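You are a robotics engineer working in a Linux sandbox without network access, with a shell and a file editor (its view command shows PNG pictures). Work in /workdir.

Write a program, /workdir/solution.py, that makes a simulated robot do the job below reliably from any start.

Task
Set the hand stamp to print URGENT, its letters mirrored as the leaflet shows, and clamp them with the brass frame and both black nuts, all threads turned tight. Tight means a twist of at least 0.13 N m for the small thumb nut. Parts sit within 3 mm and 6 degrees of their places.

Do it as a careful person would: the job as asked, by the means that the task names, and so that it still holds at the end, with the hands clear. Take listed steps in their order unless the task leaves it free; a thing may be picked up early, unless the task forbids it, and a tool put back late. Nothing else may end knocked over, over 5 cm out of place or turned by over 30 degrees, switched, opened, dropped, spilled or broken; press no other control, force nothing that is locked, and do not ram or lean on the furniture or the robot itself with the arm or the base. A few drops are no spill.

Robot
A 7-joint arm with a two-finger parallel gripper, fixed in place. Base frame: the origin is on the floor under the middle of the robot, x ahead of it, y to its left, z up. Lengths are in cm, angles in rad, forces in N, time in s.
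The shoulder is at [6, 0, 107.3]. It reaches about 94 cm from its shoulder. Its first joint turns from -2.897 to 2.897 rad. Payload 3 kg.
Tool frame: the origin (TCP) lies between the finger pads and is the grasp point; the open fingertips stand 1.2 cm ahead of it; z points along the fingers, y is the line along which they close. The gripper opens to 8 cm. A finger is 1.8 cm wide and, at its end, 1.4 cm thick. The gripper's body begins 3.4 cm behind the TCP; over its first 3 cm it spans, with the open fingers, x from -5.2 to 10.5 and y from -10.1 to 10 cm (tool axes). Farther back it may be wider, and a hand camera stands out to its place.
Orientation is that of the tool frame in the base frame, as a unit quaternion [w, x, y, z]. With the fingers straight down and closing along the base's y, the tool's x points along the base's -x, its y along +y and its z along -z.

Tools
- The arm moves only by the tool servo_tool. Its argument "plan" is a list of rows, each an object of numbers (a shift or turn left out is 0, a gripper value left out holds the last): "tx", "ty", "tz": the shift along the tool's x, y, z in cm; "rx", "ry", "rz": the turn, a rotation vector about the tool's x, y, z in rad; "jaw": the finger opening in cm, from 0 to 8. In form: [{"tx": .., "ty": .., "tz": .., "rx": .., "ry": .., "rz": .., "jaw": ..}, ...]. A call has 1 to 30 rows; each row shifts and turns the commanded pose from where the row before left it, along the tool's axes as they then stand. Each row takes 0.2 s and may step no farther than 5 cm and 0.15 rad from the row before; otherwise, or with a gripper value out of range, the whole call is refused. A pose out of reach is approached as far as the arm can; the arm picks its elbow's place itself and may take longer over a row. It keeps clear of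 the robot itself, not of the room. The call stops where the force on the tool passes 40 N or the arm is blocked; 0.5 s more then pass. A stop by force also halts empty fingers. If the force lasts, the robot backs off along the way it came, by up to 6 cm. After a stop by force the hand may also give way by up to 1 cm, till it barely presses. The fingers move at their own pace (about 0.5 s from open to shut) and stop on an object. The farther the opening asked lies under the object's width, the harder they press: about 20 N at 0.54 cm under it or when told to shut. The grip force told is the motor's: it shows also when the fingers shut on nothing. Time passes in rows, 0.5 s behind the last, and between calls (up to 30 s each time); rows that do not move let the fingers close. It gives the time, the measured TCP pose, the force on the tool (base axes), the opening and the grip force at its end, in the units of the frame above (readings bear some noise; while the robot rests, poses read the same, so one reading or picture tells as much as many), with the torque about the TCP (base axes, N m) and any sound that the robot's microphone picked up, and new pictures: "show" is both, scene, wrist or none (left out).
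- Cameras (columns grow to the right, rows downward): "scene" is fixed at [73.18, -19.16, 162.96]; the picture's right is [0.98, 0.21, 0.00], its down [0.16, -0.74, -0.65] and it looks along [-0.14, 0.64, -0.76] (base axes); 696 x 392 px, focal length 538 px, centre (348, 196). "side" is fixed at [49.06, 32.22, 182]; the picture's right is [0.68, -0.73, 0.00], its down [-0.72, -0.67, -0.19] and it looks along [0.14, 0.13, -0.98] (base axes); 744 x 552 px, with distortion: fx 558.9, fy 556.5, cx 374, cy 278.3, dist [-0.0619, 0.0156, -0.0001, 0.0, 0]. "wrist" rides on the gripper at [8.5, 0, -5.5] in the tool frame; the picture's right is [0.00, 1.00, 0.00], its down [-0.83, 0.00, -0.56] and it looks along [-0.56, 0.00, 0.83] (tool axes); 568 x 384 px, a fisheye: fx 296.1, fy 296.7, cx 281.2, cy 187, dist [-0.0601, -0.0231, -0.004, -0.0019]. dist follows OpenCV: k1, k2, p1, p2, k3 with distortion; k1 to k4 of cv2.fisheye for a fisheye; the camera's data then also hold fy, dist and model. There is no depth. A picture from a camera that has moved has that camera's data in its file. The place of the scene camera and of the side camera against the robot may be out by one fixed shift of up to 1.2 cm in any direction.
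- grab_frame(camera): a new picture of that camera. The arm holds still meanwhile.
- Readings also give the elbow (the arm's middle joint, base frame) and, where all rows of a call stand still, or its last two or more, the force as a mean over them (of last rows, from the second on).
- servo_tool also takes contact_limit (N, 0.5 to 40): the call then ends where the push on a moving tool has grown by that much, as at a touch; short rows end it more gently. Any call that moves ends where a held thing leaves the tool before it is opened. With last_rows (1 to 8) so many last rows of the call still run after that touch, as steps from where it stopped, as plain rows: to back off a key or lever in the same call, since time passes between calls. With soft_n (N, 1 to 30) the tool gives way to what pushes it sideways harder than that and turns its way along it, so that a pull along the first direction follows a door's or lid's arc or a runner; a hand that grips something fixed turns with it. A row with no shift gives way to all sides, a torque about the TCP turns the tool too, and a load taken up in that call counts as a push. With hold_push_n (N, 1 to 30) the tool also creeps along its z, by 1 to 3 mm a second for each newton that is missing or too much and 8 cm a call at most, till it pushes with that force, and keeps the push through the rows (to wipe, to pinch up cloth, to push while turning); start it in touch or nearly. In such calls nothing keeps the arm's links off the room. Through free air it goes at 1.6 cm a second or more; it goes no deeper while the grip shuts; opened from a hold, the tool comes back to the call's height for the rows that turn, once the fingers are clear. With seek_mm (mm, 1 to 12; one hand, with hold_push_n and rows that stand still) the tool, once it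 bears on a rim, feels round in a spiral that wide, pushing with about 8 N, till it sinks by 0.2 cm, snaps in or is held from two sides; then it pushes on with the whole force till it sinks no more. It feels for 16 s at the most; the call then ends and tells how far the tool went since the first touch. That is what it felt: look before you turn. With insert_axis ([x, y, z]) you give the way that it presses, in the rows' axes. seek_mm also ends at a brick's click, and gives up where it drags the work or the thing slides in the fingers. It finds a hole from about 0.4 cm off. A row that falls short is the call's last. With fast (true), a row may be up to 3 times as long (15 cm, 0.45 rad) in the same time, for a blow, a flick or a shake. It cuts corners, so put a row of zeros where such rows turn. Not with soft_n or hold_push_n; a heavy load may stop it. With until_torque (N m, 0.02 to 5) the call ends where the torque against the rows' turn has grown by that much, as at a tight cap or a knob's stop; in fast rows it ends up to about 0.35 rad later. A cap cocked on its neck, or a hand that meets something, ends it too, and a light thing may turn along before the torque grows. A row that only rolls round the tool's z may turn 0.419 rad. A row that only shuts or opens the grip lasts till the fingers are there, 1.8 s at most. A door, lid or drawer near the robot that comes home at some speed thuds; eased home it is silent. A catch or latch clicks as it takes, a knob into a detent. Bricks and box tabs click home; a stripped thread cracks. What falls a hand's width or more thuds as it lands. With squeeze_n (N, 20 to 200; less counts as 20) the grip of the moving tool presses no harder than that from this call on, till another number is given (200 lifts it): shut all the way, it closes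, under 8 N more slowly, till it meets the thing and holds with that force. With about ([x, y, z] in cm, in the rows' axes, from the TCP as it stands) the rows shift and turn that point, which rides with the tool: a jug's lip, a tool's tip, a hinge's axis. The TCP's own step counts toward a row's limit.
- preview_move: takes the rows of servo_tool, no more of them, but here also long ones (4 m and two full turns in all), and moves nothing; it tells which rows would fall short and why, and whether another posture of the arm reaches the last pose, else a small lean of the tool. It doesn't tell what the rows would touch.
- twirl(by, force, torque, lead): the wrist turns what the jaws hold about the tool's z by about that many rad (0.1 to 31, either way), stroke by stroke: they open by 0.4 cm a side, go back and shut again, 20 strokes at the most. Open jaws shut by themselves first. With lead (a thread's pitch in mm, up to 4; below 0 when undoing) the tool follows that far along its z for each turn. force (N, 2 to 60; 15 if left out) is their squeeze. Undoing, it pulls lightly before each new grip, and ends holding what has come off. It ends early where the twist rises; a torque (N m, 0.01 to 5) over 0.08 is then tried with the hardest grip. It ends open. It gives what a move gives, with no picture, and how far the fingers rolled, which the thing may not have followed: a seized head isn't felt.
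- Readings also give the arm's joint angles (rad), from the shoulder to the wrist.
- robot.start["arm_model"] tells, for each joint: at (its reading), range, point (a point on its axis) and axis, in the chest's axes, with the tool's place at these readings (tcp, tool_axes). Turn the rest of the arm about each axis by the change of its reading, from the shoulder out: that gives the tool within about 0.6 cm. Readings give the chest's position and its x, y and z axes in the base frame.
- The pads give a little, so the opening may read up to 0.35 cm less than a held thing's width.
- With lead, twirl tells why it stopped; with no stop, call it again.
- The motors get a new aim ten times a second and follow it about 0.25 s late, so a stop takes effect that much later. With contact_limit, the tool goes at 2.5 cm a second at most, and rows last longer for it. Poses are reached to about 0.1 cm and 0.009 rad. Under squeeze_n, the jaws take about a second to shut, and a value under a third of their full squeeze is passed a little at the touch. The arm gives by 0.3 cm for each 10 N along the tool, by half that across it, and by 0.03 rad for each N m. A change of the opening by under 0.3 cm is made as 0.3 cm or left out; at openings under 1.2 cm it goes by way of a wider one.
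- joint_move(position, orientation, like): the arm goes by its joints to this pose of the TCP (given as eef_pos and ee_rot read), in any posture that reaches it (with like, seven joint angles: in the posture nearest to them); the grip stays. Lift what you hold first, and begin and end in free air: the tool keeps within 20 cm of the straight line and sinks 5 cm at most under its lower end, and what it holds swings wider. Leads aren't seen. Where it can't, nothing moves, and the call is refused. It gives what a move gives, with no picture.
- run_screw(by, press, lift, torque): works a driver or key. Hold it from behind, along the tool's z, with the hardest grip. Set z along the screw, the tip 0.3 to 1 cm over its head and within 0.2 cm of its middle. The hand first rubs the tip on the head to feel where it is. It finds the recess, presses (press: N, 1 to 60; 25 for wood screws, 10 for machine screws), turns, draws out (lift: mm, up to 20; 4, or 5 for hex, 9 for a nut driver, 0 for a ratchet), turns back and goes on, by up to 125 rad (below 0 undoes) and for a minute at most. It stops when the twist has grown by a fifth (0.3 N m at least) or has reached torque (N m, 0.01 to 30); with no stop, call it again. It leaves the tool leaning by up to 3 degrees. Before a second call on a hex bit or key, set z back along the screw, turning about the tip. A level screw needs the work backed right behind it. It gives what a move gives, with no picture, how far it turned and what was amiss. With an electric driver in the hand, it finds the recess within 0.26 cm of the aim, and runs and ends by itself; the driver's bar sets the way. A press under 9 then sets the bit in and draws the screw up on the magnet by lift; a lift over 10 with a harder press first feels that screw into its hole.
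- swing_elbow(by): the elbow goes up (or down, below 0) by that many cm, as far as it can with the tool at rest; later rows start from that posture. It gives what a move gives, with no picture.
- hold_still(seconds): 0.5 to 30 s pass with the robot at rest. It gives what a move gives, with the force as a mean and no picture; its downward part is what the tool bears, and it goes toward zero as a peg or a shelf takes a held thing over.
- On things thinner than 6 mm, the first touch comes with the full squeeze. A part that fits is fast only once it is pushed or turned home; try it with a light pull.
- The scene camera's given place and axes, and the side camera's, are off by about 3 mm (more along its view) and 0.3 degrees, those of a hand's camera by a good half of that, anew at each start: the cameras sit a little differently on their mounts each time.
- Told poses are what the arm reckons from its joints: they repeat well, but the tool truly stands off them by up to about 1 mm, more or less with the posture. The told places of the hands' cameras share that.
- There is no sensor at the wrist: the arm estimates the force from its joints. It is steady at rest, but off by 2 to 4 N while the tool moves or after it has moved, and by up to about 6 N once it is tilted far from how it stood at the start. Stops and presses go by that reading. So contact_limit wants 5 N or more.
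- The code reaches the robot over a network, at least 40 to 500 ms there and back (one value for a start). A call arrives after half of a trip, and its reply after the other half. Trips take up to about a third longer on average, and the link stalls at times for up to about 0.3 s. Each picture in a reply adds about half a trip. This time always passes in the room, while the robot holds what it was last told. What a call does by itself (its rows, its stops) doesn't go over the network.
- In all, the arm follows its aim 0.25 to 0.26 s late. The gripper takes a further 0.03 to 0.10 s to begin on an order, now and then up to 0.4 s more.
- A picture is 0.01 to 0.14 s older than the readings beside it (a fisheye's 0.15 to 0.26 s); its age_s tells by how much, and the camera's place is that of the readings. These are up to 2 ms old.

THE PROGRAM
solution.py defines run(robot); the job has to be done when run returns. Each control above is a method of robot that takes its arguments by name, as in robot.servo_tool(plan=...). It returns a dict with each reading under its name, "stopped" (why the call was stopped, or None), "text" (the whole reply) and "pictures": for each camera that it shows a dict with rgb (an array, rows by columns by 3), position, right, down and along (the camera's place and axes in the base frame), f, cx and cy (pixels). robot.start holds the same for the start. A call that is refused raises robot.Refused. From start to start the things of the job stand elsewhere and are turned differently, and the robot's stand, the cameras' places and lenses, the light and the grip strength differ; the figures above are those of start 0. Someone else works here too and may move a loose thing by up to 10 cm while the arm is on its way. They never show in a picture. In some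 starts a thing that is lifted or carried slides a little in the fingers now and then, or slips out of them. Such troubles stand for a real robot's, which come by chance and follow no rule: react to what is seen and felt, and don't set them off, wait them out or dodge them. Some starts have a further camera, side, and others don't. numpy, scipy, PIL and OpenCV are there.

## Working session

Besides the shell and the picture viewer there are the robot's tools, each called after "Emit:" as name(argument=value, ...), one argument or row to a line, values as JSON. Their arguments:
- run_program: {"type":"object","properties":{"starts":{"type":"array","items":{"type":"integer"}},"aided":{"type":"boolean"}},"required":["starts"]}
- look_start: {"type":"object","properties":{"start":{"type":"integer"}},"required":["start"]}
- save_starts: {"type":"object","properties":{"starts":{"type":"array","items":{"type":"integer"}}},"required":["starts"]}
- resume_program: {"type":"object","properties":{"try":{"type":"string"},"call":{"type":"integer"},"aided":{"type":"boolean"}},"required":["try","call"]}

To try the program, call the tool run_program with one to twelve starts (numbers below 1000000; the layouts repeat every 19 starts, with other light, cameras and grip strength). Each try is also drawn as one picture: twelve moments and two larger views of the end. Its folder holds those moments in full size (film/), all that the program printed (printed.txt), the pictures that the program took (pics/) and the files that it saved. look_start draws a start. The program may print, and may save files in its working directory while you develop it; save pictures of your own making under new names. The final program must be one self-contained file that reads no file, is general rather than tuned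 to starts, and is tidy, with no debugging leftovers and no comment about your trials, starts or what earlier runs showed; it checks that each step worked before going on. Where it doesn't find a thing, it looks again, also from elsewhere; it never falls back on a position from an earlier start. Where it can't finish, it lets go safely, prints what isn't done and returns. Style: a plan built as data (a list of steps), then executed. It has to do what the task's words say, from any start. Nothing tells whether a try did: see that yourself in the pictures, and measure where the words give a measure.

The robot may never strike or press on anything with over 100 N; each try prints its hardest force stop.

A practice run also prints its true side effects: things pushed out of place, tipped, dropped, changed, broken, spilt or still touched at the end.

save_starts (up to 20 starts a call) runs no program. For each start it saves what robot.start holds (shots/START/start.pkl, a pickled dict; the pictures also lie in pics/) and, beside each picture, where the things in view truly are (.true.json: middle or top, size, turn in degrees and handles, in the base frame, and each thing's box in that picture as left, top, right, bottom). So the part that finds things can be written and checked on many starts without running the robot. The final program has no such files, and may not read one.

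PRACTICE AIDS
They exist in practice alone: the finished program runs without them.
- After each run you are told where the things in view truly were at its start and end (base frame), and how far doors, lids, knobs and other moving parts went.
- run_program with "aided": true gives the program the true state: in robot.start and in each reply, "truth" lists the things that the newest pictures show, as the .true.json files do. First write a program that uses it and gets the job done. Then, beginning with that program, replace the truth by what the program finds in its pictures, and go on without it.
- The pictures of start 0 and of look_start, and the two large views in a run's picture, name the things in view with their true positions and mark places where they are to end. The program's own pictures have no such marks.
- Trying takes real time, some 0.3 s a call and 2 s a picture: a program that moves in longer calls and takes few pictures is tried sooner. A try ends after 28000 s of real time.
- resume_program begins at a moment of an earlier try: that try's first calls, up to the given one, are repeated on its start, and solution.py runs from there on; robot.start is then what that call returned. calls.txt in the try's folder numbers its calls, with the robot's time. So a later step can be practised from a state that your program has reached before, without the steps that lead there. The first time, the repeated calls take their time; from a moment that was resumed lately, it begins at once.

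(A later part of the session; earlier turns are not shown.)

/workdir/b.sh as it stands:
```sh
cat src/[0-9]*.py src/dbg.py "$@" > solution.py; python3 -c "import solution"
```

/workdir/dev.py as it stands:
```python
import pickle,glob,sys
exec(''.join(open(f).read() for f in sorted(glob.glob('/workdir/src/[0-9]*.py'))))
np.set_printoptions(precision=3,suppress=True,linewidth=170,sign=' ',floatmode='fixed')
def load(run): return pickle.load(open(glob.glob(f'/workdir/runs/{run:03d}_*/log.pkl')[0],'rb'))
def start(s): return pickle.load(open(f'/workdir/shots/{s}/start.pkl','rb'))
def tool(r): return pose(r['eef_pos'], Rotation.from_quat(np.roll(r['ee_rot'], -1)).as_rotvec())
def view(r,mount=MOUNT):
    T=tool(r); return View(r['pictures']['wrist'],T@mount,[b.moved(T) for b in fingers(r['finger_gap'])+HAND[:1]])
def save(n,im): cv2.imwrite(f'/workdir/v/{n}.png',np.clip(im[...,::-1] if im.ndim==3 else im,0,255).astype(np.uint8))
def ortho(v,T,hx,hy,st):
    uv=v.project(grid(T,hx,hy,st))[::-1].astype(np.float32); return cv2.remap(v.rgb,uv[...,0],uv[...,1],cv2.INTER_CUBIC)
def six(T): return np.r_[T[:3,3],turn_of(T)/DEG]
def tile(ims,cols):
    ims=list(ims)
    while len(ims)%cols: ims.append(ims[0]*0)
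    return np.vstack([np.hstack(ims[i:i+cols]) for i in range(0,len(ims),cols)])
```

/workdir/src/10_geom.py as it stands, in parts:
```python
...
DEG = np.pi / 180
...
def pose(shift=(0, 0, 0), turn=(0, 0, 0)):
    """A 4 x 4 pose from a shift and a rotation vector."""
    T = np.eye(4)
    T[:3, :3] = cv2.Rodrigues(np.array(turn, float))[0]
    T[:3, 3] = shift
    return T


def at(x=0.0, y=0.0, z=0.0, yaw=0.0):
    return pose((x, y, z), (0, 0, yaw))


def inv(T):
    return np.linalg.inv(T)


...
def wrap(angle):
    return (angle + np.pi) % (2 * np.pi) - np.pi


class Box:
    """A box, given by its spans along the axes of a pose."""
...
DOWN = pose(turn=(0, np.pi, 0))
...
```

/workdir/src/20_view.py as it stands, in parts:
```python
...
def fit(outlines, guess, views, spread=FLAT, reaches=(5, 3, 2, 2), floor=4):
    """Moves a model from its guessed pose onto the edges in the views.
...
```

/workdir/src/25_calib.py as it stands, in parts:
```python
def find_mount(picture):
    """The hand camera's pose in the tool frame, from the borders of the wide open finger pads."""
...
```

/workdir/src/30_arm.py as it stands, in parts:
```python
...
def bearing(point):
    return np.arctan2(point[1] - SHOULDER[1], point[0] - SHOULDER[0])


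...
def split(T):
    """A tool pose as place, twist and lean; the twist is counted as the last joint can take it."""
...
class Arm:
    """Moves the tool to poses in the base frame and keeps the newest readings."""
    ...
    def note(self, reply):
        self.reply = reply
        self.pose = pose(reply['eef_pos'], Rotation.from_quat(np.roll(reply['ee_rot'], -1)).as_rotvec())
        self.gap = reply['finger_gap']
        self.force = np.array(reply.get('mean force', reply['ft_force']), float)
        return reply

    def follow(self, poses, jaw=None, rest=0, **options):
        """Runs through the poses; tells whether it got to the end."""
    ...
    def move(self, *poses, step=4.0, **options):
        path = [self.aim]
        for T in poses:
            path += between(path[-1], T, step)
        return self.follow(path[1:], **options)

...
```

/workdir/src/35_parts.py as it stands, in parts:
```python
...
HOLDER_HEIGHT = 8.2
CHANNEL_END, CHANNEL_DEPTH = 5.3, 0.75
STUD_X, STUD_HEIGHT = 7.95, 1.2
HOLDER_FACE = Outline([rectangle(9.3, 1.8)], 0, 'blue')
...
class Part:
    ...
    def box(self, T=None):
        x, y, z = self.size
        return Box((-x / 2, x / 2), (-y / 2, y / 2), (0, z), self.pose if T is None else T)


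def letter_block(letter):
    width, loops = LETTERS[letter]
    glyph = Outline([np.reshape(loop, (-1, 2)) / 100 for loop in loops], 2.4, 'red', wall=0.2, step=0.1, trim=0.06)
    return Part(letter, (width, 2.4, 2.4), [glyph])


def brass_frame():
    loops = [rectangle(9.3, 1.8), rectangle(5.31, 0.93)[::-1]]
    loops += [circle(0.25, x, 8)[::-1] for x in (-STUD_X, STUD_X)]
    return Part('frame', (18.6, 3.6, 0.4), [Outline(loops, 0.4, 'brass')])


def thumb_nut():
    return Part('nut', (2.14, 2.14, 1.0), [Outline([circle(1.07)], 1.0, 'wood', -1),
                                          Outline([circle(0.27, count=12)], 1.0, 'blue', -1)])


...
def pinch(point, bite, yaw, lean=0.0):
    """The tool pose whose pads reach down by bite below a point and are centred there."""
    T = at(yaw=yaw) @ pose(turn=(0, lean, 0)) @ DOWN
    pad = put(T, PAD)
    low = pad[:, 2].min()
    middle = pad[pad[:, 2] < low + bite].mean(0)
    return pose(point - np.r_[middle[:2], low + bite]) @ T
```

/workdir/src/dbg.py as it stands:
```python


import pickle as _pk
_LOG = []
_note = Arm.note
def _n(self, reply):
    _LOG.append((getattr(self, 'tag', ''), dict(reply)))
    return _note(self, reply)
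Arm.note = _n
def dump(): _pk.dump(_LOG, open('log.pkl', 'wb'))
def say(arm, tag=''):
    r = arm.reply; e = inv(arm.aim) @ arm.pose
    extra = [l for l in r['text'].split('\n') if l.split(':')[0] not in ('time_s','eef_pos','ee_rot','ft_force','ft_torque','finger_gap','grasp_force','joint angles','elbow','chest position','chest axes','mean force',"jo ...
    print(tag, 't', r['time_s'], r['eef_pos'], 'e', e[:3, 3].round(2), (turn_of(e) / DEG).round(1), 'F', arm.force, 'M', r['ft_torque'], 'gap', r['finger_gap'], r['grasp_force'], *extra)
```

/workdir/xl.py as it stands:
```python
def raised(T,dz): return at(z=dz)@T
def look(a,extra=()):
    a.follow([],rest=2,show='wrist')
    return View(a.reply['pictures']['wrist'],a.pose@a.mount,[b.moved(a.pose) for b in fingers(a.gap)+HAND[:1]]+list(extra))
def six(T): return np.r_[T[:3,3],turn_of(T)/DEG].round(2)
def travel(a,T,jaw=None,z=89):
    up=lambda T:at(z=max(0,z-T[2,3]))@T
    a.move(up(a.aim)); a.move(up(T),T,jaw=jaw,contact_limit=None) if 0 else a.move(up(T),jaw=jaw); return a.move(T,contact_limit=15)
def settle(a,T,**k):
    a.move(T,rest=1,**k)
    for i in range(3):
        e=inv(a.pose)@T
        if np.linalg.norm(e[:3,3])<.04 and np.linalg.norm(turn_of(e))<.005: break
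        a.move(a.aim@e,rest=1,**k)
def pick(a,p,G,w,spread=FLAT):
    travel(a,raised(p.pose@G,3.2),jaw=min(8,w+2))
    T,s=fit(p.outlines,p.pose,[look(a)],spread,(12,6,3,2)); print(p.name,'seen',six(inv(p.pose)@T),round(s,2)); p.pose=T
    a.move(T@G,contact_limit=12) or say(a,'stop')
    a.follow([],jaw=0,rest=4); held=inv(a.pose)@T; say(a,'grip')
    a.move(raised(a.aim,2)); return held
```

```bash
cd /workdir && cat > x3.py <<'E'
def run(robot):
    a=Arm(robot); a.mount=find_mount(robot.start['pictures']['wrist'])
    TR={'G':(31.7,28.2,-161),'E':(51.5,11.2,27),'N':(31.6,42.8,-130),'F':(33.8,34.8,-39)}
    for c,bite in zip('GENF',(.55,1.15,.55,1.15)):
        p=letter_block(c); p.pose=at(*TR[c][:2],74,TR[c][2]*DEG); w=p.size[0]
        y=90 if abs(wrap((TR[c][2]+90-45)*DEG-bearing(p.pose[:3,3])))<160*DEG else -90
        G=pinch((0,0,2.2),bite,y*DEG,0)
        for rep in range(3):
            held=pick(a,p,G,w); home=p.pose@inv(held)
            for k in range(2):
                ok=a.move(raised(home,12)) and a.move(at(12,10,12)@home@at(yaw=.3),raised(home,12))
                if not ok: break
                T,s=fit(p.outlines,a.pose@held,[look(a)],(.5,.5,.5,.2,.2,.2),(12,6,3,2)); print('   in hand',bite,six(inv(a.pose@held)@T),round(s,2),a.gap)
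            if not ok: print('LOST',c,bite,rep,k,a.reply['time_s'],a.reply['eef_pos']); break
            a.move(raised(home,.1),contact_limit=10); a.follow([],jaw=w+1,rest=3); a.move(raised(home,3))
    dump()
E
sed -i "s/; say(a,'grip')//; s/print(p.name,'seen'.*round(s,2)); //" xl.py; sh b.sh xl.py x3.py
```

```text
(no output)
```

Emit:
run_program(
  starts=[18],
  aided=true,
)

```text
start 18: the program ran to its end; ended at 279 s after 152 calls; force stops 0; side effects: none; picture: runs/008_start18/film.png
truly, at the start (base frame, cm): letter u block middle [44.3, 43.5, 75.2], turned 71.0 degrees; letter r block middle [57.2, 28.0, 75.2], turned 54.0 degrees; letter g block middle [31.7, 28.2, 75.2], turned -161.0 degrees; letter e block middle [51.5, 11.2, 75.2], turned 27.0 degrees; letter n block middle [31.6, 42.8, 75.2], turned -130.0 degrees; letter t block middle [63.1, 24.6, 75.2], turned -31.0 degrees; brass frame middle [57.4, 20.0, 75.6], turned -45.0 degrees; small thumb nut middle [50.7, 17.2, 74.5], turned -165.0 degrees; small thumb nut middle [38.3, 27.0, 74.5], turned 21.0 degrees; letter f block middle [33.8, 34.8, 75.2], turned -39.0 degrees; letter c block middle [43.2, 36.0, 75.2], turned -49.0 degrees; stamp holder middle [58.7, 39.6, 79.5], turned -45.0 degrees; frame rest middle [57.4, 20.0, 74.7], turned -45.0 degrees
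truly, at the end (base frame, cm): letter u block middle [44.3, 43.5, 75.2], turned 71.0 degrees; letter r block middle [57.2, 28.0, 75.2], turned 54.0 degrees; letter g block middle [31.5, 28.1, 75.2], turned -157.0 degrees; letter e block middle [51.5, 11.3, 75.2], turned 27.0 degrees; letter n block middle [31.6, 42.6, 75.2], turned -129.0 degrees; letter t block middle [63.1, 24.6, 75.2], turned -31.0 degrees; brass frame middle [57.4, 20.0, 75.6], turned -45.0 degrees; small thumb nut middle [50.7, 17.2, 74.5], turned -165.0 degrees; small thumb nut middle [44.7, 22.0, 74.5], turned 26.0 degrees; letter f block middle [33.8, 34.8, 75.2], turned -37.0 degrees; letter c block middle [43.2, 36.0, 75.2], turned -49.0 degrees; stamp holder middle [58.7, 39.6, 79.5], turned -45.0 degrees; red tape gun middle [26.5, 59.6, 76.9], turned 55.0 degrees; frame rest middle [57.4, 20.0, 74.7], turned -45.0 degrees; stamp leaflet middle [71.8, 52.7, 87.3], turned -58.0 degrees
truly, parts that move: white carton right bottom flap turns from 90 (shut) to 0 (open) degrees: -0 at the start, -0 to -0 on the way, -0 at the end; white carton right wall turns from 90 (shut) to 0 (open) degrees: 2 at the start, 2 to 2 on the way, 2 at the end
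   in hand 0.55 [ 0.1  -0.12 -0.04 -1.29 -1.44 -0.66] 0.96 1.78
   in hand 0.55 [ 0.1   0.01  0.03 -0.79 -1.07  0.71] 0.98 1.78
   in hand 0.55 [ 0.15  0.02  0.02 -0.51 -1.27  1.08] 0.93 1.78
   in hand 0.55 [ 0.12  0.03  0.    0.02 -0.51 -0.78] 0.87 1.78
   in hand 0.55 [ 0.03 -0.01  0.03 -0.09  0.01 -1.18] 0.98 1.78
   in hand 0.55 [ 0.01 -0.04  0.   -0.41  0.64 -2.36] 0.98 1.78
LOST E 1.15 0 0 101.5 [51.29, 11.18, 86.9]
   in hand 0.55 [ 0.07 -0.12  0.09 -2.08 -0.75  1.34] 0.96 1.9
   in hand 0.55 [ 0.06 -0.11  0.08 -2.18 -0.45  1.33] 0.99 1.9
   in hand 0.55 [ 0.04 -0.15 -0.2  -1.81 -0.48  0.44] 0.94 1.87
   in hand 0.55 [ 0.06 -0.15 -0.2  -1.9  -0.9  -0.09] 0.87 1.87
   in hand 0.55 [-0.01 -0.19  0.11 -2.41  0.37  0.1 ] 0.93 1.88
   in hand 0.55 [-0.02 -0.15  0.09 -1.94  0.54  0.81] 0.89 1.88
   in hand 1.15 [-0.07 -0.33  0.15 -4.3   3.01  1.73] 0.86 1.32
   in hand 1.15 [-0.06 -0.5   0.24 -5.33  2.72  1.19] 0.81 1.32
   in hand 1.15 [-0.06 -0.26  0.08 -4.52  2.3   1.6 ] 0.79 1.32
   in hand 1.15 [-0.14 -0.4  -0.14 -4.15  4.45  3.08] 0.84 1.3
   in hand 1.15 [-0.1  -0.37  0.15 -5.56  2.65  1.32] 0.79 1.32
   in hand 1.15 [-0.03 -0.36  0.14 -6.41  1.12  0.27] 0.81 1.32
```

```bash
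cd /workdir && tail -3 runs/007_start18/calls.txt; cat >> xl.py <<'E'
def pk(s): return pickle.load(open(f'/workdir/shots/{s}/start.pkl','rb'))
E
python3 - <<'E'
from dev import *
print(find_mount(start(18)['pictures']['wrist']).round(5).tolist())
E
cat > x4.py <<'E'
def run(robot):
    a=Arm(robot); a.mount=M18
    H=at(58.65,39.63,82.17,-44.9*DEG)
    TR={'U':(44.3,43.5,71),'T':(63.1,24.6,-31)}
    for c,x in (('U',4.4),('T',-4.46)):
        p=letter_block(c); p.pose=at(*TR[c][:2],74,TR[c][2]*DEG); w=p.size[0]
        G=pinch((0,0,2.2),.55,90*DEG,0)
        a.tag='pick'+c; held=pick(a,p,G,w)
        travel(a,H@at(x,0,2.6)@inv(held))
        if a.gap<1: print('LOST',c); return
        a.tag='over'+c; v=look(a)
        v.blockers+=[p.box(a.pose@held),Box((-3.6,3.6),(-1,1),(0,1.7),H)]
        H2,s=fit([HOLDER_FACE],H,[v],(.3,.3,.1,0,0,.01)); print('holder',six(inv(H)@H2),round(s,2))
        a.move(H2@at(x*1.05,0,.6)@inv(held)); settle(a,H2@at(x,0,.15)@inv(held),contact_limit=8); say(a,'low')
        a.follow([],jaw=w+.8,rest=3); a.move(raised(a.aim,2.5))
        a.tag='set'+c; T,s=fit(p.outlines,H2@at(x,0,-.75),[look(a)],(.3,.1,.3,.05,.05,.05),(10,5,3,2)); print('set',round(x,2),six(inv(H2)@T),round(s,2))
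    a.tag='end'; travel(a,H@at(0,-1,7,90*DEG)@pose(turn=(0,.4,0))@DOWN,jaw=8); look(a)
    dump()
E
python3 -c "
from dev import *
print('M18=np.array(%s)'%find_mount(start(18)['pictures']['wrist']).round(6).tolist())" >> xl.py; sh b.sh xl.py x4.py
```

```text
114 194.9 s servo_tool
115 195.6 s servo_tool
116 196.8 s servo_tool
[[-0.00068, -0.82668, -0.56268, 8.56486], [1.0, -0.00119, 0.00054, 0.16449], [-0.00112, -0.56268, 0.82668, -5.70739], [0.0, 0.0, 0.0, 1.0]]
```

Emit:
resume_program(
  try="007_start18",
  call=116,
  aided=true,
)

```text
start 18: the program ran to its end; ended at 256 s after 42 calls; force stops 2, the hardest at 40 N; side effects: none; picture: runs/009_start18/film.png
truly, at the start (base frame, cm): letter u block middle [44.3, 43.5, 75.2], turned 71.0 degrees; letter r block middle [57.2, 28.0, 75.2], turned 54.0 degrees; letter g block middle [31.7, 28.2, 75.2], turned -161.0 degrees; letter e block middle [51.5, 11.2, 75.2], turned 27.0 degrees; letter n block middle [31.6, 42.8, 75.2], turned -130.0 degrees; letter t block middle [63.1, 24.6, 75.2], turned -31.0 degrees; brass frame middle [57.4, 20.0, 75.6], turned -45.0 degrees; small thumb nut middle [50.7, 17.2, 74.5], turned -165.0 degrees; small thumb nut middle [38.3, 27.0, 74.5], turned 21.0 degrees; letter f block middle [33.8, 34.8, 75.2], turned -39.0 degrees; letter c block middle [43.2, 36.0, 75.2], turned -49.0 degrees; stamp holder middle [58.7, 39.6, 79.5], turned -45.0 degrees; frame rest middle [57.4, 20.0, 74.7], turned -45.0 degrees
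truly, at the end (base frame, cm): letter u block middle [61.8, 36.5, 82.6], turned -45.0 degrees; letter r block middle [60.5, 37.8, 82.6], turned -45.0 degrees; letter g block middle [59.3, 39.1, 82.6], turned -45.0 degrees; letter e block middle [58.0, 40.2, 82.6], turned -45.0 degrees; letter n block middle [56.8, 41.5, 82.6], turned -45.0 degrees; letter t block middle [55.5, 42.7, 82.6], turned -45.0 degrees; brass frame middle [57.4, 20.0, 75.6], turned -45.0 degrees; small thumb nut middle [50.7, 17.2, 74.5], turned -165.0 degrees; small thumb nut middle [38.3, 27.0, 74.5], turned 21.0 degrees; stamp holder middle [58.7, 39.6, 79.5], turned -45.0 degrees; stamp leaflet middle [71.8, 52.7, 87.3], turned -58.0 degrees; letter c block middle [43.2, 36.0, 75.2], turned -49.0 degrees; frame rest middle [57.4, 20.0, 74.7], turned -45.0 degrees; letter f block middle [33.8, 34.8, 75.2], turned -39.0 degrees; sender label middle [81.7, 16.9, 80.5], turned 45.0 degrees; green seal middle [85.3, 12.5, 80.6], turned -45.0 degrees
truly, parts that move: white carton right bottom flap turns from 90 (shut) to 0 (open) degrees: -0 at the start, -0 to -0 on the way, -0 at the end; white carton right wall turns from 90 (shut) to 0 (open) degrees: 2 at the start, 2 to 2 on the way, 2 at the end
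holder [ 0.02 -0.06  0.04  0.    0.    0.21] 0.87
low t 223.8 [61.75, 36.55, 85.24] e [ 0.08 -0.03  0.01] [-0.3  0.2 -0.1] F [-1.9 -0.7  0.3] M [0.15, -0.01, 0.03] gap 1.67 43.0 stops so far: 2, the hardest at 40 N
set 4.4 [ 4.32 -0.01 -0.8  -0.62 -0.36  0.06] 0.95
holder [ 0.03 -0.03 -0.01  0.    0.    0.21] 0.86
low t 248.9 [55.36, 42.66, 85.17] e [0.13 0.01 0.04] [-0.1  0.3  0. ] F [-1.7  0.   0.9] M [0.14, -0.14, -0.16] gap 1.46 43.0 stops so far: 2, the hardest at 40 N
set -4.46 [-4.5   0.   -0.81 -0.57 -0.23 -0.1 ] 1.0
```

```bash
cd /workdir && sed -i 's/CHANNEL_END, CHANNEL_DEPTH = 5.3, 0.75/CHANNEL_END, CHANNEL_DEPTH = 5.3, 0.8/' src/35_parts.py && cat > x5.py <<'E'
def run(robot):
    a=Arm(robot); a.mount=M18
    H=at(58.65,39.63,82.2,-44.8*DEG)
    p=brass_frame(); p.pose=at(57.4,20,75.4,-45*DEG)
    G=pinch((0,0,.4),.8,180*DEG,0)
    travel(a,H@at(0,0,3.8)@G); a.tag='empty'; v=look(a,[Box((-5.3,5.3),(-1,1),(0,1.8),H)])
    H,s=fit([HOLDER_FACE],H,[v],(.3,.3,.1,0,0,.01)); print('holder',six(H),round(s,2))
    a.tag='pick'; held=pick(a,p,G,3.6); say(a,'held')
    travel(a,H@at(0,0,2.4)@inv(held)); say(a,'over')
    if a.gap<1: print('LOST'); return
    a.tag='over'; v=look(a)
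    T,s=fit(p.outlines,a.pose@held,[v],(.3,.1,.2,.03,.03,.01),(8,4,3,2)); print('in hand',six(inv(a.pose@held)@T),round(s,2)); held=inv(a.pose)@T
    settle(a,H@at(0,0,1.9)@inv(held)); print(six(inv(H)@a.pose@held))
    for k in range(5):
        ok=a.move(at(z=-.3)@a.aim,step=.11,contact_limit=8,rest=2); say(a,'down'); print(six(inv(H)@a.pose@held))
        if not ok: break
    a.tag='low'; look(a)
    a.follow([],jaw=4.6,rest=3); say(a,'open'); look(a); a.move(raised(a.aim,3))
    a.tag='set'; T,s=fit(p.outlines,H,[look(a,[Box((-5.3,5.3),(-.9,.9),(0,1.8),H)])],(.3,.1,.3,.05,.05,.05),(10,5,3,2)); print('set',six(inv(H)@T),round(s,2))
    a.tag='end'; travel(a,H@at(0,-1,7,90*DEG)@pose(turn=(0,.4,0))@DOWN,jaw=8); look(a)
    dump()
E
sed -i "s/'chest axes','mean force',/'chest axes','mean force','stops so far',/" src/dbg.py; sed -i "s/'gap', r\['finger_gap'\], r\['grasp_force'\], \*extra/'gap', r['finger_gap'], r['grasp_force'], *[l[:170] for l in extra]/" src/dbg.py
cat > show.py <<'E'
from dev import *
# show.py run cols scale x0 y0 x1 y1 [tags or indices]
run,cols,sc,x0,y0,x1,y1=int(sys.argv[1]),int(sys.argv[2]),float(sys.argv[3]),*map(int,sys.argv[4:8]); tags=sys.argv[8:]
ims=[]
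for i,(t,r) in enumerate(load(run)):
    if i and 'wrist' in r['pictures'] and (not tags or str(i) in tags or any(t.startswith(g) for g in tags)):
        im=cv2.resize(r['pictures']['wrist']['rgb'][y0:y1,x0:x1].copy(),None,fx=sc,fy=sc,interpolation=cv2.INTER_CUBIC); cv2.putText(im,f'{i} {t}',(5,18),0,.6,(255,255,0),1); ims.append(im)
save('a',tile(ims,cols))
E
sh b.sh xl.py x5.py; tail -1 runs/009_start18/calls.txt
```

```text
158 256.4 s servo_tool
```

Emit:
resume_program(
  try="009_start18",
  call=158,
  aided=true,
)

```text
start 18: the program ran to its end; ended at 305 s after 33 calls; force stops 0; side effects: none; picture: runs/010_start18/film.png
truly, at the start (base frame, cm): letter u block middle [44.3, 43.5, 75.2], turned 71.0 degrees; letter r block middle [57.2, 28.0, 75.2], turned 54.0 degrees; letter g block middle [31.7, 28.2, 75.2], turned -161.0 degrees; letter e block middle [51.5, 11.2, 75.2], turned 27.0 degrees; letter n block middle [31.6, 42.8, 75.2], turned -130.0 degrees; letter t block middle [63.1, 24.6, 75.2], turned -31.0 degrees; brass frame middle [57.4, 20.0, 75.6], turned -45.0 degrees; small thumb nut middle [50.7, 17.2, 74.5], turned -165.0 degrees; small thumb nut middle [38.3, 27.0, 74.5], turned 21.0 degrees; letter f block middle [33.8, 34.8, 75.2], turned -39.0 degrees; letter c block middle [43.2, 36.0, 75.2], turned -49.0 degrees; stamp holder middle [58.7, 39.6, 79.5], turned -45.0 degrees; frame rest middle [57.4, 20.0, 74.7], turned -45.0 degrees
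truly, at the end (base frame, cm): letter u block middle [61.8, 36.5, 82.6], turned -45.0 degrees; letter r block middle [60.5, 37.8, 82.6], turned -45.0 degrees; letter g block middle [59.2, 39.0, 82.6], turned -45.0 degrees; letter e block middle [58.0, 40.2, 82.6], turned -45.0 degrees; letter n block middle [56.8, 41.5, 82.6], turned -45.0 degrees; letter t block middle [55.5, 42.7, 82.6], turned -45.0 degrees; brass frame middle [58.7, 39.6, 82.4], turned -45.0 degrees; small thumb nut middle [50.7, 17.2, 74.5], turned -165.0 degrees; small thumb nut middle [38.3, 27.0, 74.5], turned 21.0 degrees; stamp holder middle [58.7, 39.6, 79.5], turned -45.0 degrees; stamp leaflet middle [71.8, 52.7, 87.3], turned -58.0 degrees; letter c block middle [43.2, 36.0, 75.2], turned -49.0 degrees; frame rest middle [57.4, 20.0, 74.7], turned -45.0 degrees; letter f block middle [33.8, 34.8, 75.2], turned -39.0 degrees; sender label middle [81.7, 16.9, 80.5], turned 45.0 degrees; green seal middle [85.3, 12.5, 80.6], turned -45.0 degrees
holder [ 58.72  39.55  82.2    0.     0.   -44.5 ] 0.99
held t 275.4 [57.35, 20.0, 78.24] e [-0.06  0.04 -0.04] [-0.4 -0.1  0. ] F [-0.2  0.9 -1.8] M [-0.06, -0.07, -0.03] gap 3.55 42.9
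over t 280.2 [58.67, 39.61, 85.52] e [-0.   -0.03 -0.03] [-0.1  0.   0. ] F [-0.8  0.7  0.3] M [-0.06, 0.09, 0.06] gap 3.55 43.0
in hand [-0.02 -0.02  0.12  0.22  0.46  0.07] 0.64
[ 0.01 -0.09  1.9   0.33 -0.11 -0.09]
down t 286.7 [58.61, 39.53, 84.5] e [0.02 0.04 0.01] [0.2 0.3 0.2] F [-0.96  0.09 -0.32] M [0.0, 0.05, 0.08] gap 3.55 43.3
[ 0.01 -0.09  1.53  0.33 -0.11 -0.09]
down t 288.3 [58.63, 39.59, 84.27] e [-0.01 -0.02 -0.06] [0.2 0.3 0.1] F [-0.18  1.27 -0.32] M [-0.23, 0.09, -0.08] gap 3.55 42.8
[-0.02 -0.03  1.3   0.33 -0.11  0.01]
down t 289.9 [58.64, 39.6, 83.91] e [-0.01 -0.04 -0.  ] [0.2 0.3 0.2] F [-0.06  0.68  0.36] M [-0.07, 0.11, 0.02] gap 3.55 43.6
[-0.02 -0.01  0.94  0.33 -0.11 -0.09]
down t 291.4 [58.64, 39.6, 83.63] e [-0.01 -0.03 -0.02] [0.2 0.3 0.2] F [-0.17  0.08 -0.49] M [0.0, 0.05, -0.05] gap 3.55 42.9
[-0.02 -0.01  0.66  0.33 -0.11 -0.09]
down t 293.0 [58.68, 39.61, 83.42] e [ 0.01 -0.07 -0.11] [0.2 0.2 0.1] F [-0.39  0.18  0.86] M [0.09, -0.01, -0.07] gap 3.55 42.9
[-0.    0.02  0.45  0.39  0.04  0.01]
open t 295.7 [58.64, 39.59, 83.35] e [-0.   -0.03 -0.04] [-0.2  0.1  0. ] F [-1.33 -0.22  1.24] M [0.2, -0.04, 0.01] gap 4.55 0.0
set [-0.   -0.01  0.05  0.24 -0.18  0.06] 0.72
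```

```bash
cd /workdir && python3 show.py 10 4 1.5 150 0 420 384
```

```text
(no output)
```

View /workdir/v/a.png

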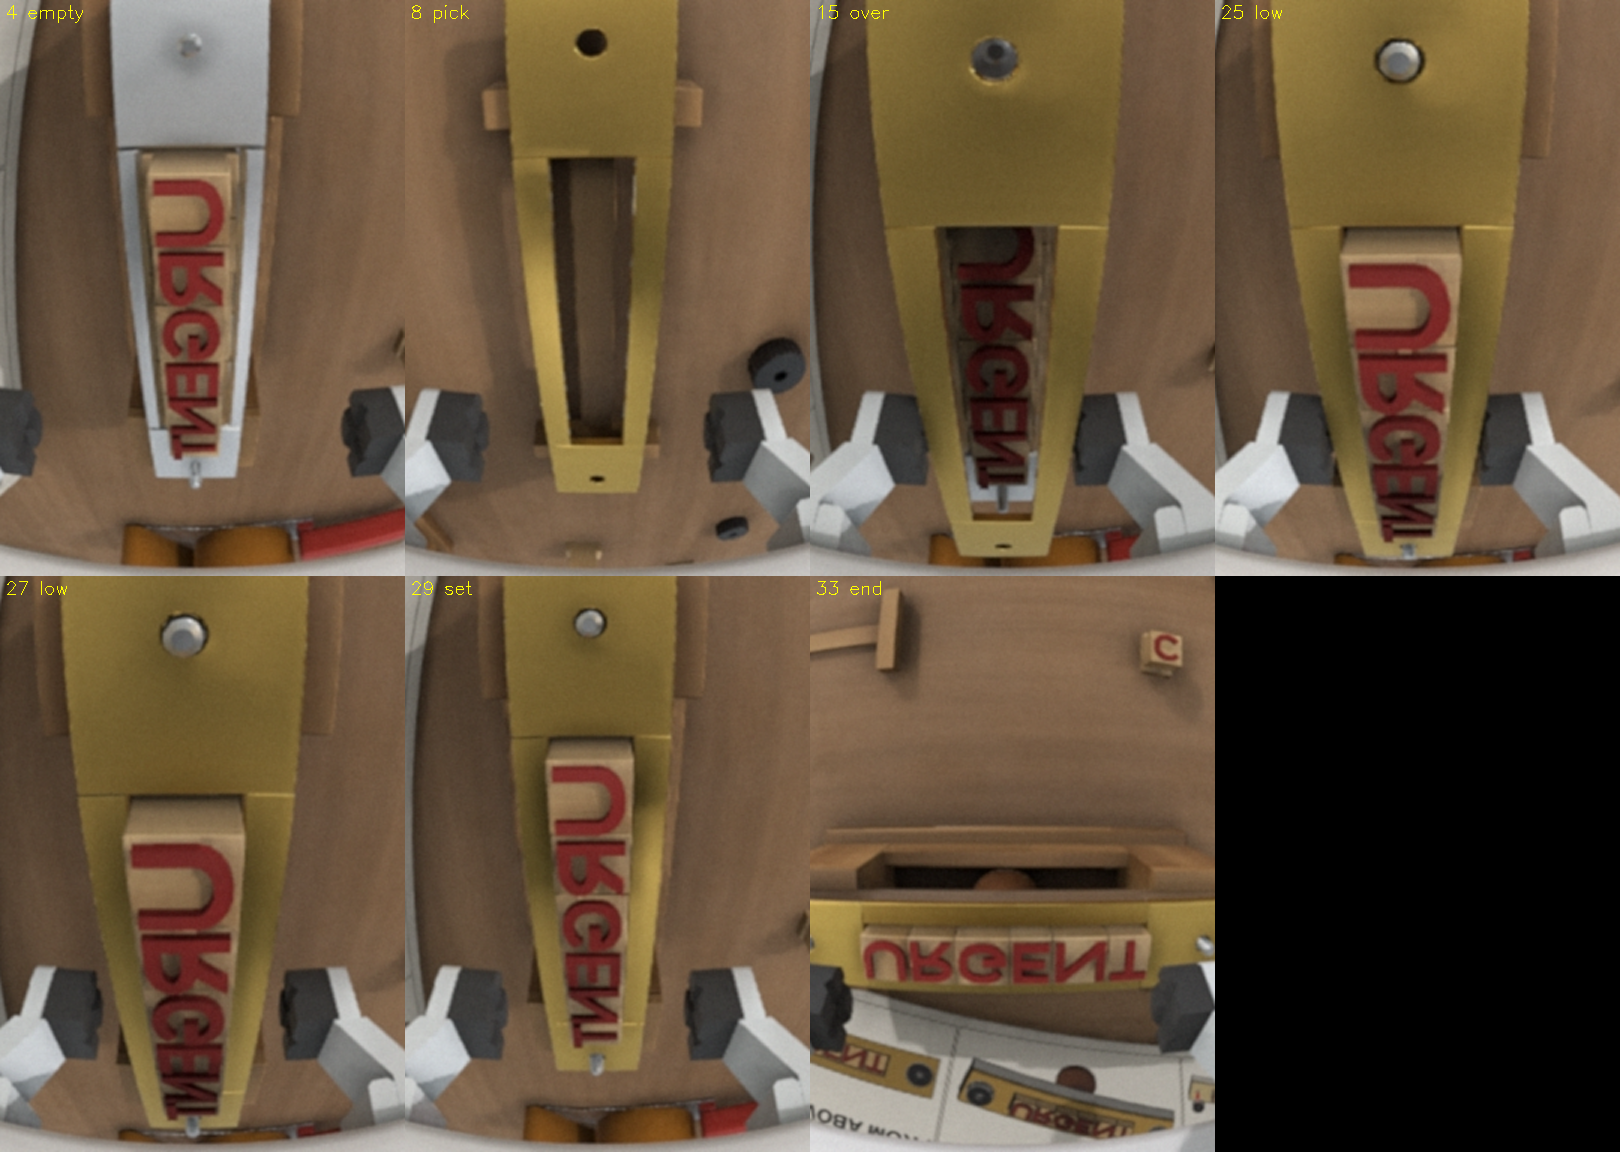

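```bash
cd /workdir && tail -1 runs/010_start18/calls.txt; cat > x6.py <<'E'
def tr(a,n='small thumb nut'):
    return [(t['centre'],t['yaw'],t['tilt']) for t in a.reply.get('truth',[]) if t['name']==n]
def run(robot):
    a=Arm(robot); a.mount=M18
    H=at(58.67,39.62,82.2,-44.9*DEG)
    p=thumb_nut(); p.pose=at(50.7,17.2,74,-45*DEG)
    G=pinch((0,0,1),.7,0*DEG,0)
    a.tag='pick'; held=pick(a,p,G,2.14,(1,1,0,0,0,0)); say(a,'held'); print(six(p.pose))
    S=H@at(STUD_X,0,STUD_HEIGHT)
    travel(a,S@at(0,0,1.5)@inv(held)); say(a,'over')
    if a.gap<1: print('LOST'); return
    a.tag='over'; v=look(a)
    T,s=fit(p.outlines,a.pose@held,[v],(.2,.1,.2,.0,.0,0),(8,4,3,2)); print('in hand',six(inv(a.pose@held)@T),round(s,2),tr(a))
    settle(a,S@at(0,0,.2)@inv(held)); print(six(inv(S)@a.pose@held))
    for k in range(5):
        ok=a.move(at(z=-.15)@a.aim,step=.08,contact_limit=8,rest=2); say(a,'down'); print(six(inv(S)@a.pose@held))
        if not ok or a.force[2]>4: break
    a.tag='low'; look(a); print(tr(a))
    for k in range(3):
        a.note(robot.twirl(by=3.14,force=15,torque=.15,lead=.7)); a.aim=a.pose; say(a,'twirl'); print((split(a.pose)[3]/DEG).round()); look(a); print(tr(a))
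    dump()
E
sed -i "s/l\[:170\]/l[:330]/" src/dbg.py; sh b.sh xl.py x6.py
```

```text
191 304.9 s servo_tool
```

Emit:
resume_program(
  try="010_start18",
  call=191,
  aided=true,
)

```text
start 18: the program ran to its end; ended at 392 s after 24 calls; force stops 0; side effects: none; picture: runs/011_start18/film.png
truly, at the start (base frame, cm): letter u block middle [44.3, 43.5, 75.2], turned 71.0 degrees; letter r block middle [57.2, 28.0, 75.2], turned 54.0 degrees; letter g block middle [31.7, 28.2, 75.2], turned -161.0 degrees; letter e block middle [51.5, 11.2, 75.2], turned 27.0 degrees; letter n block middle [31.6, 42.8, 75.2], turned -130.0 degrees; letter t block middle [63.1, 24.6, 75.2], turned -31.0 degrees; brass frame middle [57.4, 20.0, 75.6], turned -45.0 degrees; small thumb nut middle [50.7, 17.2, 74.5], turned -165.0 degrees; small thumb nut middle [38.3, 27.0, 74.5], turned 21.0 degrees; letter f block middle [33.8, 34.8, 75.2], turned -39.0 degrees; letter c block middle [43.2, 36.0, 75.2], turned -49.0 degrees; stamp holder middle [58.7, 39.6, 79.5], turned -45.0 degrees; frame rest middle [57.4, 20.0, 74.7], turned -45.0 degrees
truly, at the end (base frame, cm): letter u block middle [61.8, 36.4, 82.6], turned -45.0 degrees; letter r block middle [60.5, 37.7, 82.6], turned -45.0 degrees; letter g block middle [59.2, 39.0, 82.6], turned -45.0 degrees; letter e block middle [58.0, 40.2, 82.6], turned -45.0 degrees; letter n block middle [56.8, 41.5, 82.6], turned -45.0 degrees; letter t block middle [55.5, 42.7, 82.6], turned -45.0 degrees; brass frame middle [58.6, 39.6, 82.4], turned -45.0 degrees; small thumb nut middle [64.3, 33.9, 83.5], turned 27.0 degrees; small thumb nut middle [38.3, 27.0, 74.5], turned 21.0 degrees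; stamp holder middle [58.7, 39.5, 79.5], turned -45.0 degrees; frame rest middle [57.4, 20.0, 74.7], turned -45.0 degrees; stamp leaflet middle [71.8, 52.7, 87.3], turned -58.0 degrees; letter c block middle [43.2, 36.0, 75.2], turned -49.0 degrees; sender label middle [81.7, 16.9, 80.5], turned 45.0 degrees; green seal middle [85.3, 12.5, 80.6], turned -45.0 degrees; sticker feeder middle [87.6, 14.8, 77.2], turned -45.0 degrees
held t 319.3 [50.54, 17.24, 77.42] e [ 0.05 -0.09  0.08] [-0.2 -0.2  0. ] F [ 0.6  0.9 -0.7] M [-0.03, 0.1, 0.05] gap 2.08 42.8
[ 50.63  17.27  74.     0.     0.   -45.  ]
over t 323.8 [64.21, 33.95, 86.34] e [-0.02 -0.06  0.01] [-0.2 -0.2  0.1] F [-0.3 -0.4  1.6] M [0.1, -0.02, 0.05] gap 2.08 42.8
in hand [ 0.06 -0.06  0.04 -0.   -0.   -0.  ] 0.5 [([64.3, 33.9, 85.5], -164.0, 0), ([38.3, 27.0, 74.5], 21.0, 0)]
[ 0.02 -0.02  0.19  0.19 -0.17 -0.1 ]
down t 327.3 [64.21, 33.98, 84.94] e [-0.   -0.03 -0.04] [-0.2 -0.2  0.1] F [-0.66  0.14  2.42] M [0.03, 0.02, 0.01] gap 2.08 42.3
[ 0.01 -0.03  0.09  0.19 -0.17 -0.1 ]
down t 328.7 [64.2, 33.99, 84.79] e [ 0.01 -0.03 -0.04] [-0.2 -0.2  0.1] F [-0.57  0.54  2.37] M [-0.03, -0.11, 0.03] gap 2.08 43.0
[-0.01 -0.03 -0.06  0.19 -0.17 -0.1 ]
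down t 330.0 [64.22, 33.99, 84.62] e [-0.   -0.02 -0.02] [-0.2 -0.2  0.1] F [0.12 0.65 2.4 ] M [0.02, -0.04, 0.05] gap 2.08 42.9
[ 0.01 -0.02 -0.23  0.19 -0.17 -0.1 ]
down t 331.4 [64.22, 33.98, 84.49] e [-0.01 -0.03 -0.04] [ 0.  -0.   0.1] F [0.02 0.61 1.36] M [0.09, -0.03, 0.05] gap 2.08 42.8
[ 0.01 -0.03 -0.36  0.   -0.   -0.1 ]
down t 332.7 [64.22, 33.98, 84.48] e [-0.01 -0.03 -0.18] [-0.  -0.1  0.1] F [-0.24  0.5   4.51] M [0.09, 0.0, 0.05] gap 2.08 43.3
[ 0.01 -0.03 -0.37  0.04 -0.11 -0.1 ]
[([64.3, 33.9, 83.6], -164.0, 0), ([38.3, 27.0, 74.5], 21.0, 0)]
twirl t 355.5 [64.25, 33.96, 85.08] e [ 0. -0.  0.] [ 0. -0. -0.] F [-0.99 -0.51  0.25] M [0.19, -0.02, -0.06] gap 5.33 0.1 fingers rolled: 3.142 strokes: 2
-45.0
[([64.3, 33.9, 83.5], 25.0, 0), ([38.3, 27.0, 74.5], 21.0, 0)]
twirl t 374.0 [64.28, 33.97, 85.01] e [0. 0. 0.] [ 0. -0.  0.] F [-0.18 -0.64  0.31] M [0.15, 0.06, -0.01] gap 3.22 0.1 fingers rolled: 3.142 strokes: 2
-45.0
[([64.3, 33.9, 83.5], -153.0, 0), ([38.3, 27.0, 74.5], 21.0, 0)]
twirl t 391.0 [64.28, 33.87, 85.0] e [ 0.  0. -0.] [ 0.  0. -0.] F [-0.38  0.3   2.28] M [-0.02, 0.1, -0.14] gap 3.22 0.0 fingers rolled: 3.142 strokes: 2
-45.0
[([64.3, 33.9, 83.5], 27.0, 0), ([38.3, 27.0, 74.5], 21.0, 0)]
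```

```bash
cd /workdir && tail -9 runs/011_start18/calls.txt; cat > x7.py <<'E'
def tr(a,n='small thumb nut'):
    return [(t['centre'],t['yaw'],t['tilt']) for t in a.reply.get('truth',[]) if t['name']==n and t['centre'][2]>80]
def run(robot):
    a=Arm(robot); a.mount=M18
    N=at(*a.pose[:2,3],82.85+1.2,-45*DEG)
    G=lambda al,dz=0:N@at(z=dz,yaw=al*DEG)@DOWN
    a.move(at(*a.pose[:3,3],-85*DEG)@DOWN); say(a,'first')
    hits=0
    for k in range(40):
        a.follow([],jaw=2.75)
        a.move(G(40,.1)); a.follow([],jaw=0,rest=2); m0=a.reply['ft_torque'][2]; f0=a.force
        ok=a.move(G(-40),until_torque=.15,rest=2)
        print(k,ok,a.reply['time_s'],m0,a.reply['ft_torque'][2],(split(a.pose)[3]/DEG).round()+45,f0,a.force,a.gap,end=' ')
        if k%4==0 or not ok: look(a); print(tr(a),end='')
        print()
        if not ok:
            say(a); hits+=1
            if hits>2: break
    dump()
E
sh b.sh xl.py x7.py
```

```text
207 331.4 s servo_tool
208 332.7 s servo_tool
209 333.9 s servo_tool
210 355.5 s twirl
211 356.6 s servo_tool
212 374.0 s twirl
213 375.2 s servo_tool
214 391.0 s twirl
215 392.2 s servo_tool
```

Emit:
resume_program(
  try="011_start18",
  call=209,
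  aided=true,
)

```text
start 18: the program ran to its end; ended at 387 s after 30 calls; force stops 0; side effects: stamp nut0 is still touched; picture: runs/012_start18/film.png
truly, at the start (base frame, cm): letter u block middle [44.3, 43.5, 75.2], turned 71.0 degrees; letter r block middle [57.2, 28.0, 75.2], turned 54.0 degrees; letter g block middle [31.7, 28.2, 75.2], turned -161.0 degrees; letter e block middle [51.5, 11.2, 75.2], turned 27.0 degrees; letter n block middle [31.6, 42.8, 75.2], turned -130.0 degrees; letter t block middle [63.1, 24.6, 75.2], turned -31.0 degrees; brass frame middle [57.4, 20.0, 75.6], turned -45.0 degrees; small thumb nut middle [50.7, 17.2, 74.5], turned -165.0 degrees; small thumb nut middle [38.3, 27.0, 74.5], turned 21.0 degrees; letter f block middle [33.8, 34.8, 75.2], turned -39.0 degrees; letter c block middle [43.2, 36.0, 75.2], turned -49.0 degrees; stamp holder middle [58.7, 39.6, 79.5], turned -45.0 degrees; frame rest middle [57.4, 20.0, 74.7], turned -45.0 degrees
truly, at the end (base frame, cm): letter u block middle [61.7, 36.5, 82.6], turned -45.0 degrees; letter r block middle [60.5, 37.7, 82.6], turned -45.0 degrees; letter g block middle [59.2, 39.0, 82.6], turned -45.0 degrees; letter e block middle [58.0, 40.2, 82.6], turned -45.0 degrees; letter n block middle [56.8, 41.5, 82.6], turned -45.0 degrees; letter t block middle [55.5, 42.7, 82.6], turned -45.0 degrees; brass frame middle [58.7, 39.5, 82.4], turned -45.0 degrees; small thumb nut middle [64.3, 33.9, 83.5], turned -146.0 degrees; small thumb nut middle [38.3, 27.0, 74.5], turned 21.0 degrees; stamp holder middle [58.7, 39.6, 79.5], turned -45.0 degrees; frame rest middle [57.4, 20.0, 74.7], turned -45.0 degrees; stamp leaflet middle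 [71.8, 52.7, 87.3], turned -58.0 degrees; letter c block middle [43.2, 36.0, 75.2], turned -49.0 degrees; sender label middle [81.7, 16.9, 80.5], turned 45.0 degrees; green seal middle [85.3, 12.5, 80.6], turned -45.0 degrees; sticker feeder middle [87.6, 14.8, 77.2], turned -45.0 degrees
first t 335.7 [64.29, 34.0, 84.48] e [ 0.01  0.07 -0.01] [-0.3 -0.   0.1] F [0.  2.4 3.8] M [-0.03, 0.02, 0.03] gap 2.08 42.8
0 True 344.3 -0.02 -0.16 -40.0 [-1.44 -0.64  1.43] [0.8  0.03 4.47] 2.11 [([64.3, 33.9, 83.5], 76.0, 0)]
1 False 353.0 -0.07 0.0 0.0 [0.   0.69 2.38] [ 1.2 -1.7  1.3] 2.08 [([64.3, 33.9, 83.5], 36.0, 0)]
 t 354.1 [64.25, 33.96, 83.99] e [-0.  0. -0.] [0. 0. 0.] F [ 1.26 -1.57  1.26] M [0.1, 0.27, -0.01] gap 2.08 43.2
2 False 359.5 -0.18 -0.13 26.0 [-1.26 -1.01  1.43] [-0.3  0.5  0.7] 2.03 [([64.3, 34.0, 83.5], 21.0, 0)]
 t 360.6 [64.23, 34.03, 84.15] e [-0. -0.  0.] [-0.   0.  -0.1] F [-0.16  0.45  0.69] M [0.05, 0.18, -0.12] gap 2.03 42.9
3 True 369.2 -0.08 -0.04 -40.0 [ 1.21 -0.64  0.95] [-0.95  0.93  3.  ] 2.08 
4 True 377.8 0.02 -0.02 -40.0 [-0.46 -0.14  1.34] [-1.47 -1.49  3.35] 2.1 [([64.3, 33.9, 83.5], -140.0, 0)]
5 False 385.5 -0.15 -0.22 36.0 [-1.06  0.1   0.35] [ 0.6 -0.8  0.2] 2.06 [([64.3, 33.9, 83.5], -146.0, 0)]
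 t 386.7 [64.25, 33.91, 84.15] e [0. 0. 0.] [-0.   0.   0.1] F [ 0.97 -0.98  0.08] M [0.05, 0.18, -0.23] gap 2.06 43.5
```

```bash
cd /workdir && cat > x7.py <<'E'
def tr(a,n='small thumb nut'):
    return [(t['centre'][2],t['yaw']) for t in a.reply.get('truth',[]) if t['name']==n and t['centre'][2]>80]
def run(robot):
    a=Arm(robot); a.mount=M18
    N=at(*a.pose[:2,3],82.85+1.2,-45*DEG)
    G=lambda al,dz=0:N@at(z=dz,yaw=al*DEG)@DOWN
    a.move(at(*a.pose[:3,3],-85*DEG)@DOWN)
    for k in range(42):
        a.follow([],jaw=2.75)
        a.move(G(40,.1)); a.follow([],jaw=0,rest=2); m0=a.reply['ft_torque'][2]; f0=a.force
        ok=a.move(G(-40),rest=2,show='wrist' if k%2==0 else 'none')
        print(k,m0,a.reply['ft_torque'][2],(split(a.pose)[3]/DEG+45).round(1),a.force[2].round(),*(tr(a) if k%2==0 else ''),*[l for l in a.reply['text'].split('\n') if 'ound' in l],end=' | ')
        if not ok: say(a); break
    a.follow([],jaw=2.75); a.move(raised(a.aim,3))
    dump()
E
sh b.sh xl.py x7.py
```

```text
(no output)
```

Emit:
resume_program(
  try="011_start18",
  call=209,
  aided=true,
)

```text
start 18: the program ran to its end; ended at 705 s after 171 calls; force stops 0; side effects: none; picture: runs/013_start18/film.png
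truly, at the start (base frame, cm): letter u block middle [44.3, 43.5, 75.2], turned 71.0 degrees; letter r block middle [57.2, 28.0, 75.2], turned 54.0 degrees; letter g block middle [31.7, 28.2, 75.2], turned -161.0 degrees; letter e block middle [51.5, 11.2, 75.2], turned 27.0 degrees; letter n block middle [31.6, 42.8, 75.2], turned -130.0 degrees; letter t block middle [63.1, 24.6, 75.2], turned -31.0 degrees; brass frame middle [57.4, 20.0, 75.6], turned -45.0 degrees; small thumb nut middle [50.7, 17.2, 74.5], turned -165.0 degrees; small thumb nut middle [38.3, 27.0, 74.5], turned 21.0 degrees; letter f block middle [33.8, 34.8, 75.2], turned -39.0 degrees; letter c block middle [43.2, 36.0, 75.2], turned -49.0 degrees; stamp holder middle [58.7, 39.6, 79.5], turned -45.0 degrees; frame rest middle [57.4, 20.0, 74.7], turned -45.0 degrees
truly, at the end (base frame, cm): letter u block middle [61.7, 36.6, 82.6], turned -45.0 degrees; letter r block middle [60.5, 37.8, 82.6], turned -45.0 degrees; letter g block middle [59.2, 39.1, 82.6], turned -45.0 degrees; letter e block middle [58.0, 40.3, 82.6], turned -45.0 degrees; letter n block middle [56.7, 41.5, 82.6], turned -45.0 degrees; letter t block middle [55.5, 42.8, 82.6], turned -45.0 degrees; brass frame middle [58.6, 39.6, 82.4], turned -45.0 degrees; small thumb nut middle [64.3, 33.9, 83.1], turned 150.0 degrees; small thumb nut middle [38.3, 27.0, 74.5], turned 21.0 degrees; stamp holder middle [58.7, 39.6, 79.5], turned -45.0 degrees; frame rest middle [57.4, 20.0, 74.7], turned -45.0 degrees; stamp leaflet middle [71.8, 52.7, 87.3], turned -58.0 degrees; letter c block middle [43.2, 36.0, 75.2], turned -49.0 degrees; sender label middle [81.7, 16.9, 80.5], turned 45.0 degrees; green seal middle [85.3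, 12.5, 80.6], turned -45.0 degrees; sticker feeder middle [87.6, 14.8, 77.2], turned -45.0 degrees
0 -0.04 -0.14 -40.1 5.0 (83.5, 76.0) | 1 0.04 0.0 -40.2 3.0 | 2 -0.14 -0.15 -40.2 4.0 (83.5, -86.0) | 3 -0.09 -0.15 -40.2 3.0 | 4 -0.11 0.0 -40.2 5.0 (83.5, 113.0) | 5 -0.16 -0.07 -40.4 3.0 | 6 -0.15 0.13 -40.1 3.0 (83.4, -48.0) | 7 -0.06 -0.14 -40.1 3.0 | 8 -0.07 -0.14 -40.1 2.0 (83.4, 152.0) | 9 -0.06 -0.02 -40.2 5.0 | 10 0.04 -0.14 -40.1 3.0 (83.4, -10.0) | 11 -0.01 -0.03 -40.1 3.0 | 12 -0.05 0.11 -40.2 4.0 (83.3, -169.0) | 13 -0.03 -0.25 -40.1 4.0 | 14 -0.18 -0.07 -40.2 5.0 (83.3, 29.0) | 15 -0.04 -0.17 -40.1 4.0 | 16 -0.09 -0.06 -40.1 3.0 (83.3, -131.0) | 17 0.02 -0.17 -40.1 3.0 | 18 0.05 -0.06 -40.2 4.0 (83.2, 69.0) | 19 -0.07 -0.07 -40.2 3.0 | 20 -0.07 -0.06 -40.1 4.0 (83.2, -92.0) | 21 -0.1 0.09 -40.1 3.0 | 22 -0.07 -0.2 -40.2 5.0 (83.2, 108.0) | 23 -0.22 -0.12 -40.4 4.0 | 24 -0.14 -0.03 -40.4 3.0 (83.1, -53.0) | 25 0.01 -0.16 -40.2 4.0 | 26 -0.12 0.03 -39.8 3.0 (83.1, 169.0) | 27 -0.13 0.0 -40.1 4.0 | 28 -0.19 -0.03 -40.1 4.0 (83.1, 156.0) | 29 0.07 0.17 -39.9 4.0 | 30 -0.06 -0.15 -39.9 3.0 (83.1, 155.0) | 31 -0.15 -0.15 -39.7 4.0 | 32 0.01 -0.04 -39.7 3.0 (83.1, 154.0) | 33 0.09 0.03 -40.1 5.0 | 34 -0.04 0.11 -39.9 4.0 (83.1, 153.0) | 35 0.04 0.07 -40.1 4.0 | 36 0.05 0.08 -40.1 4.0 (83.1, 153.0) | 37 -0.07 0.15 -40.1 5.0 | 38 -0.01 0.21 -39.7 4.0 (83.1, 152.0) | 39 -0.06 0.2 -39.8 3.0 | 40 0.03 0.03 -40.1 3.0 (83.1, 151.0) | 41 -0.2 0.13 -39.8 2.0 |
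```

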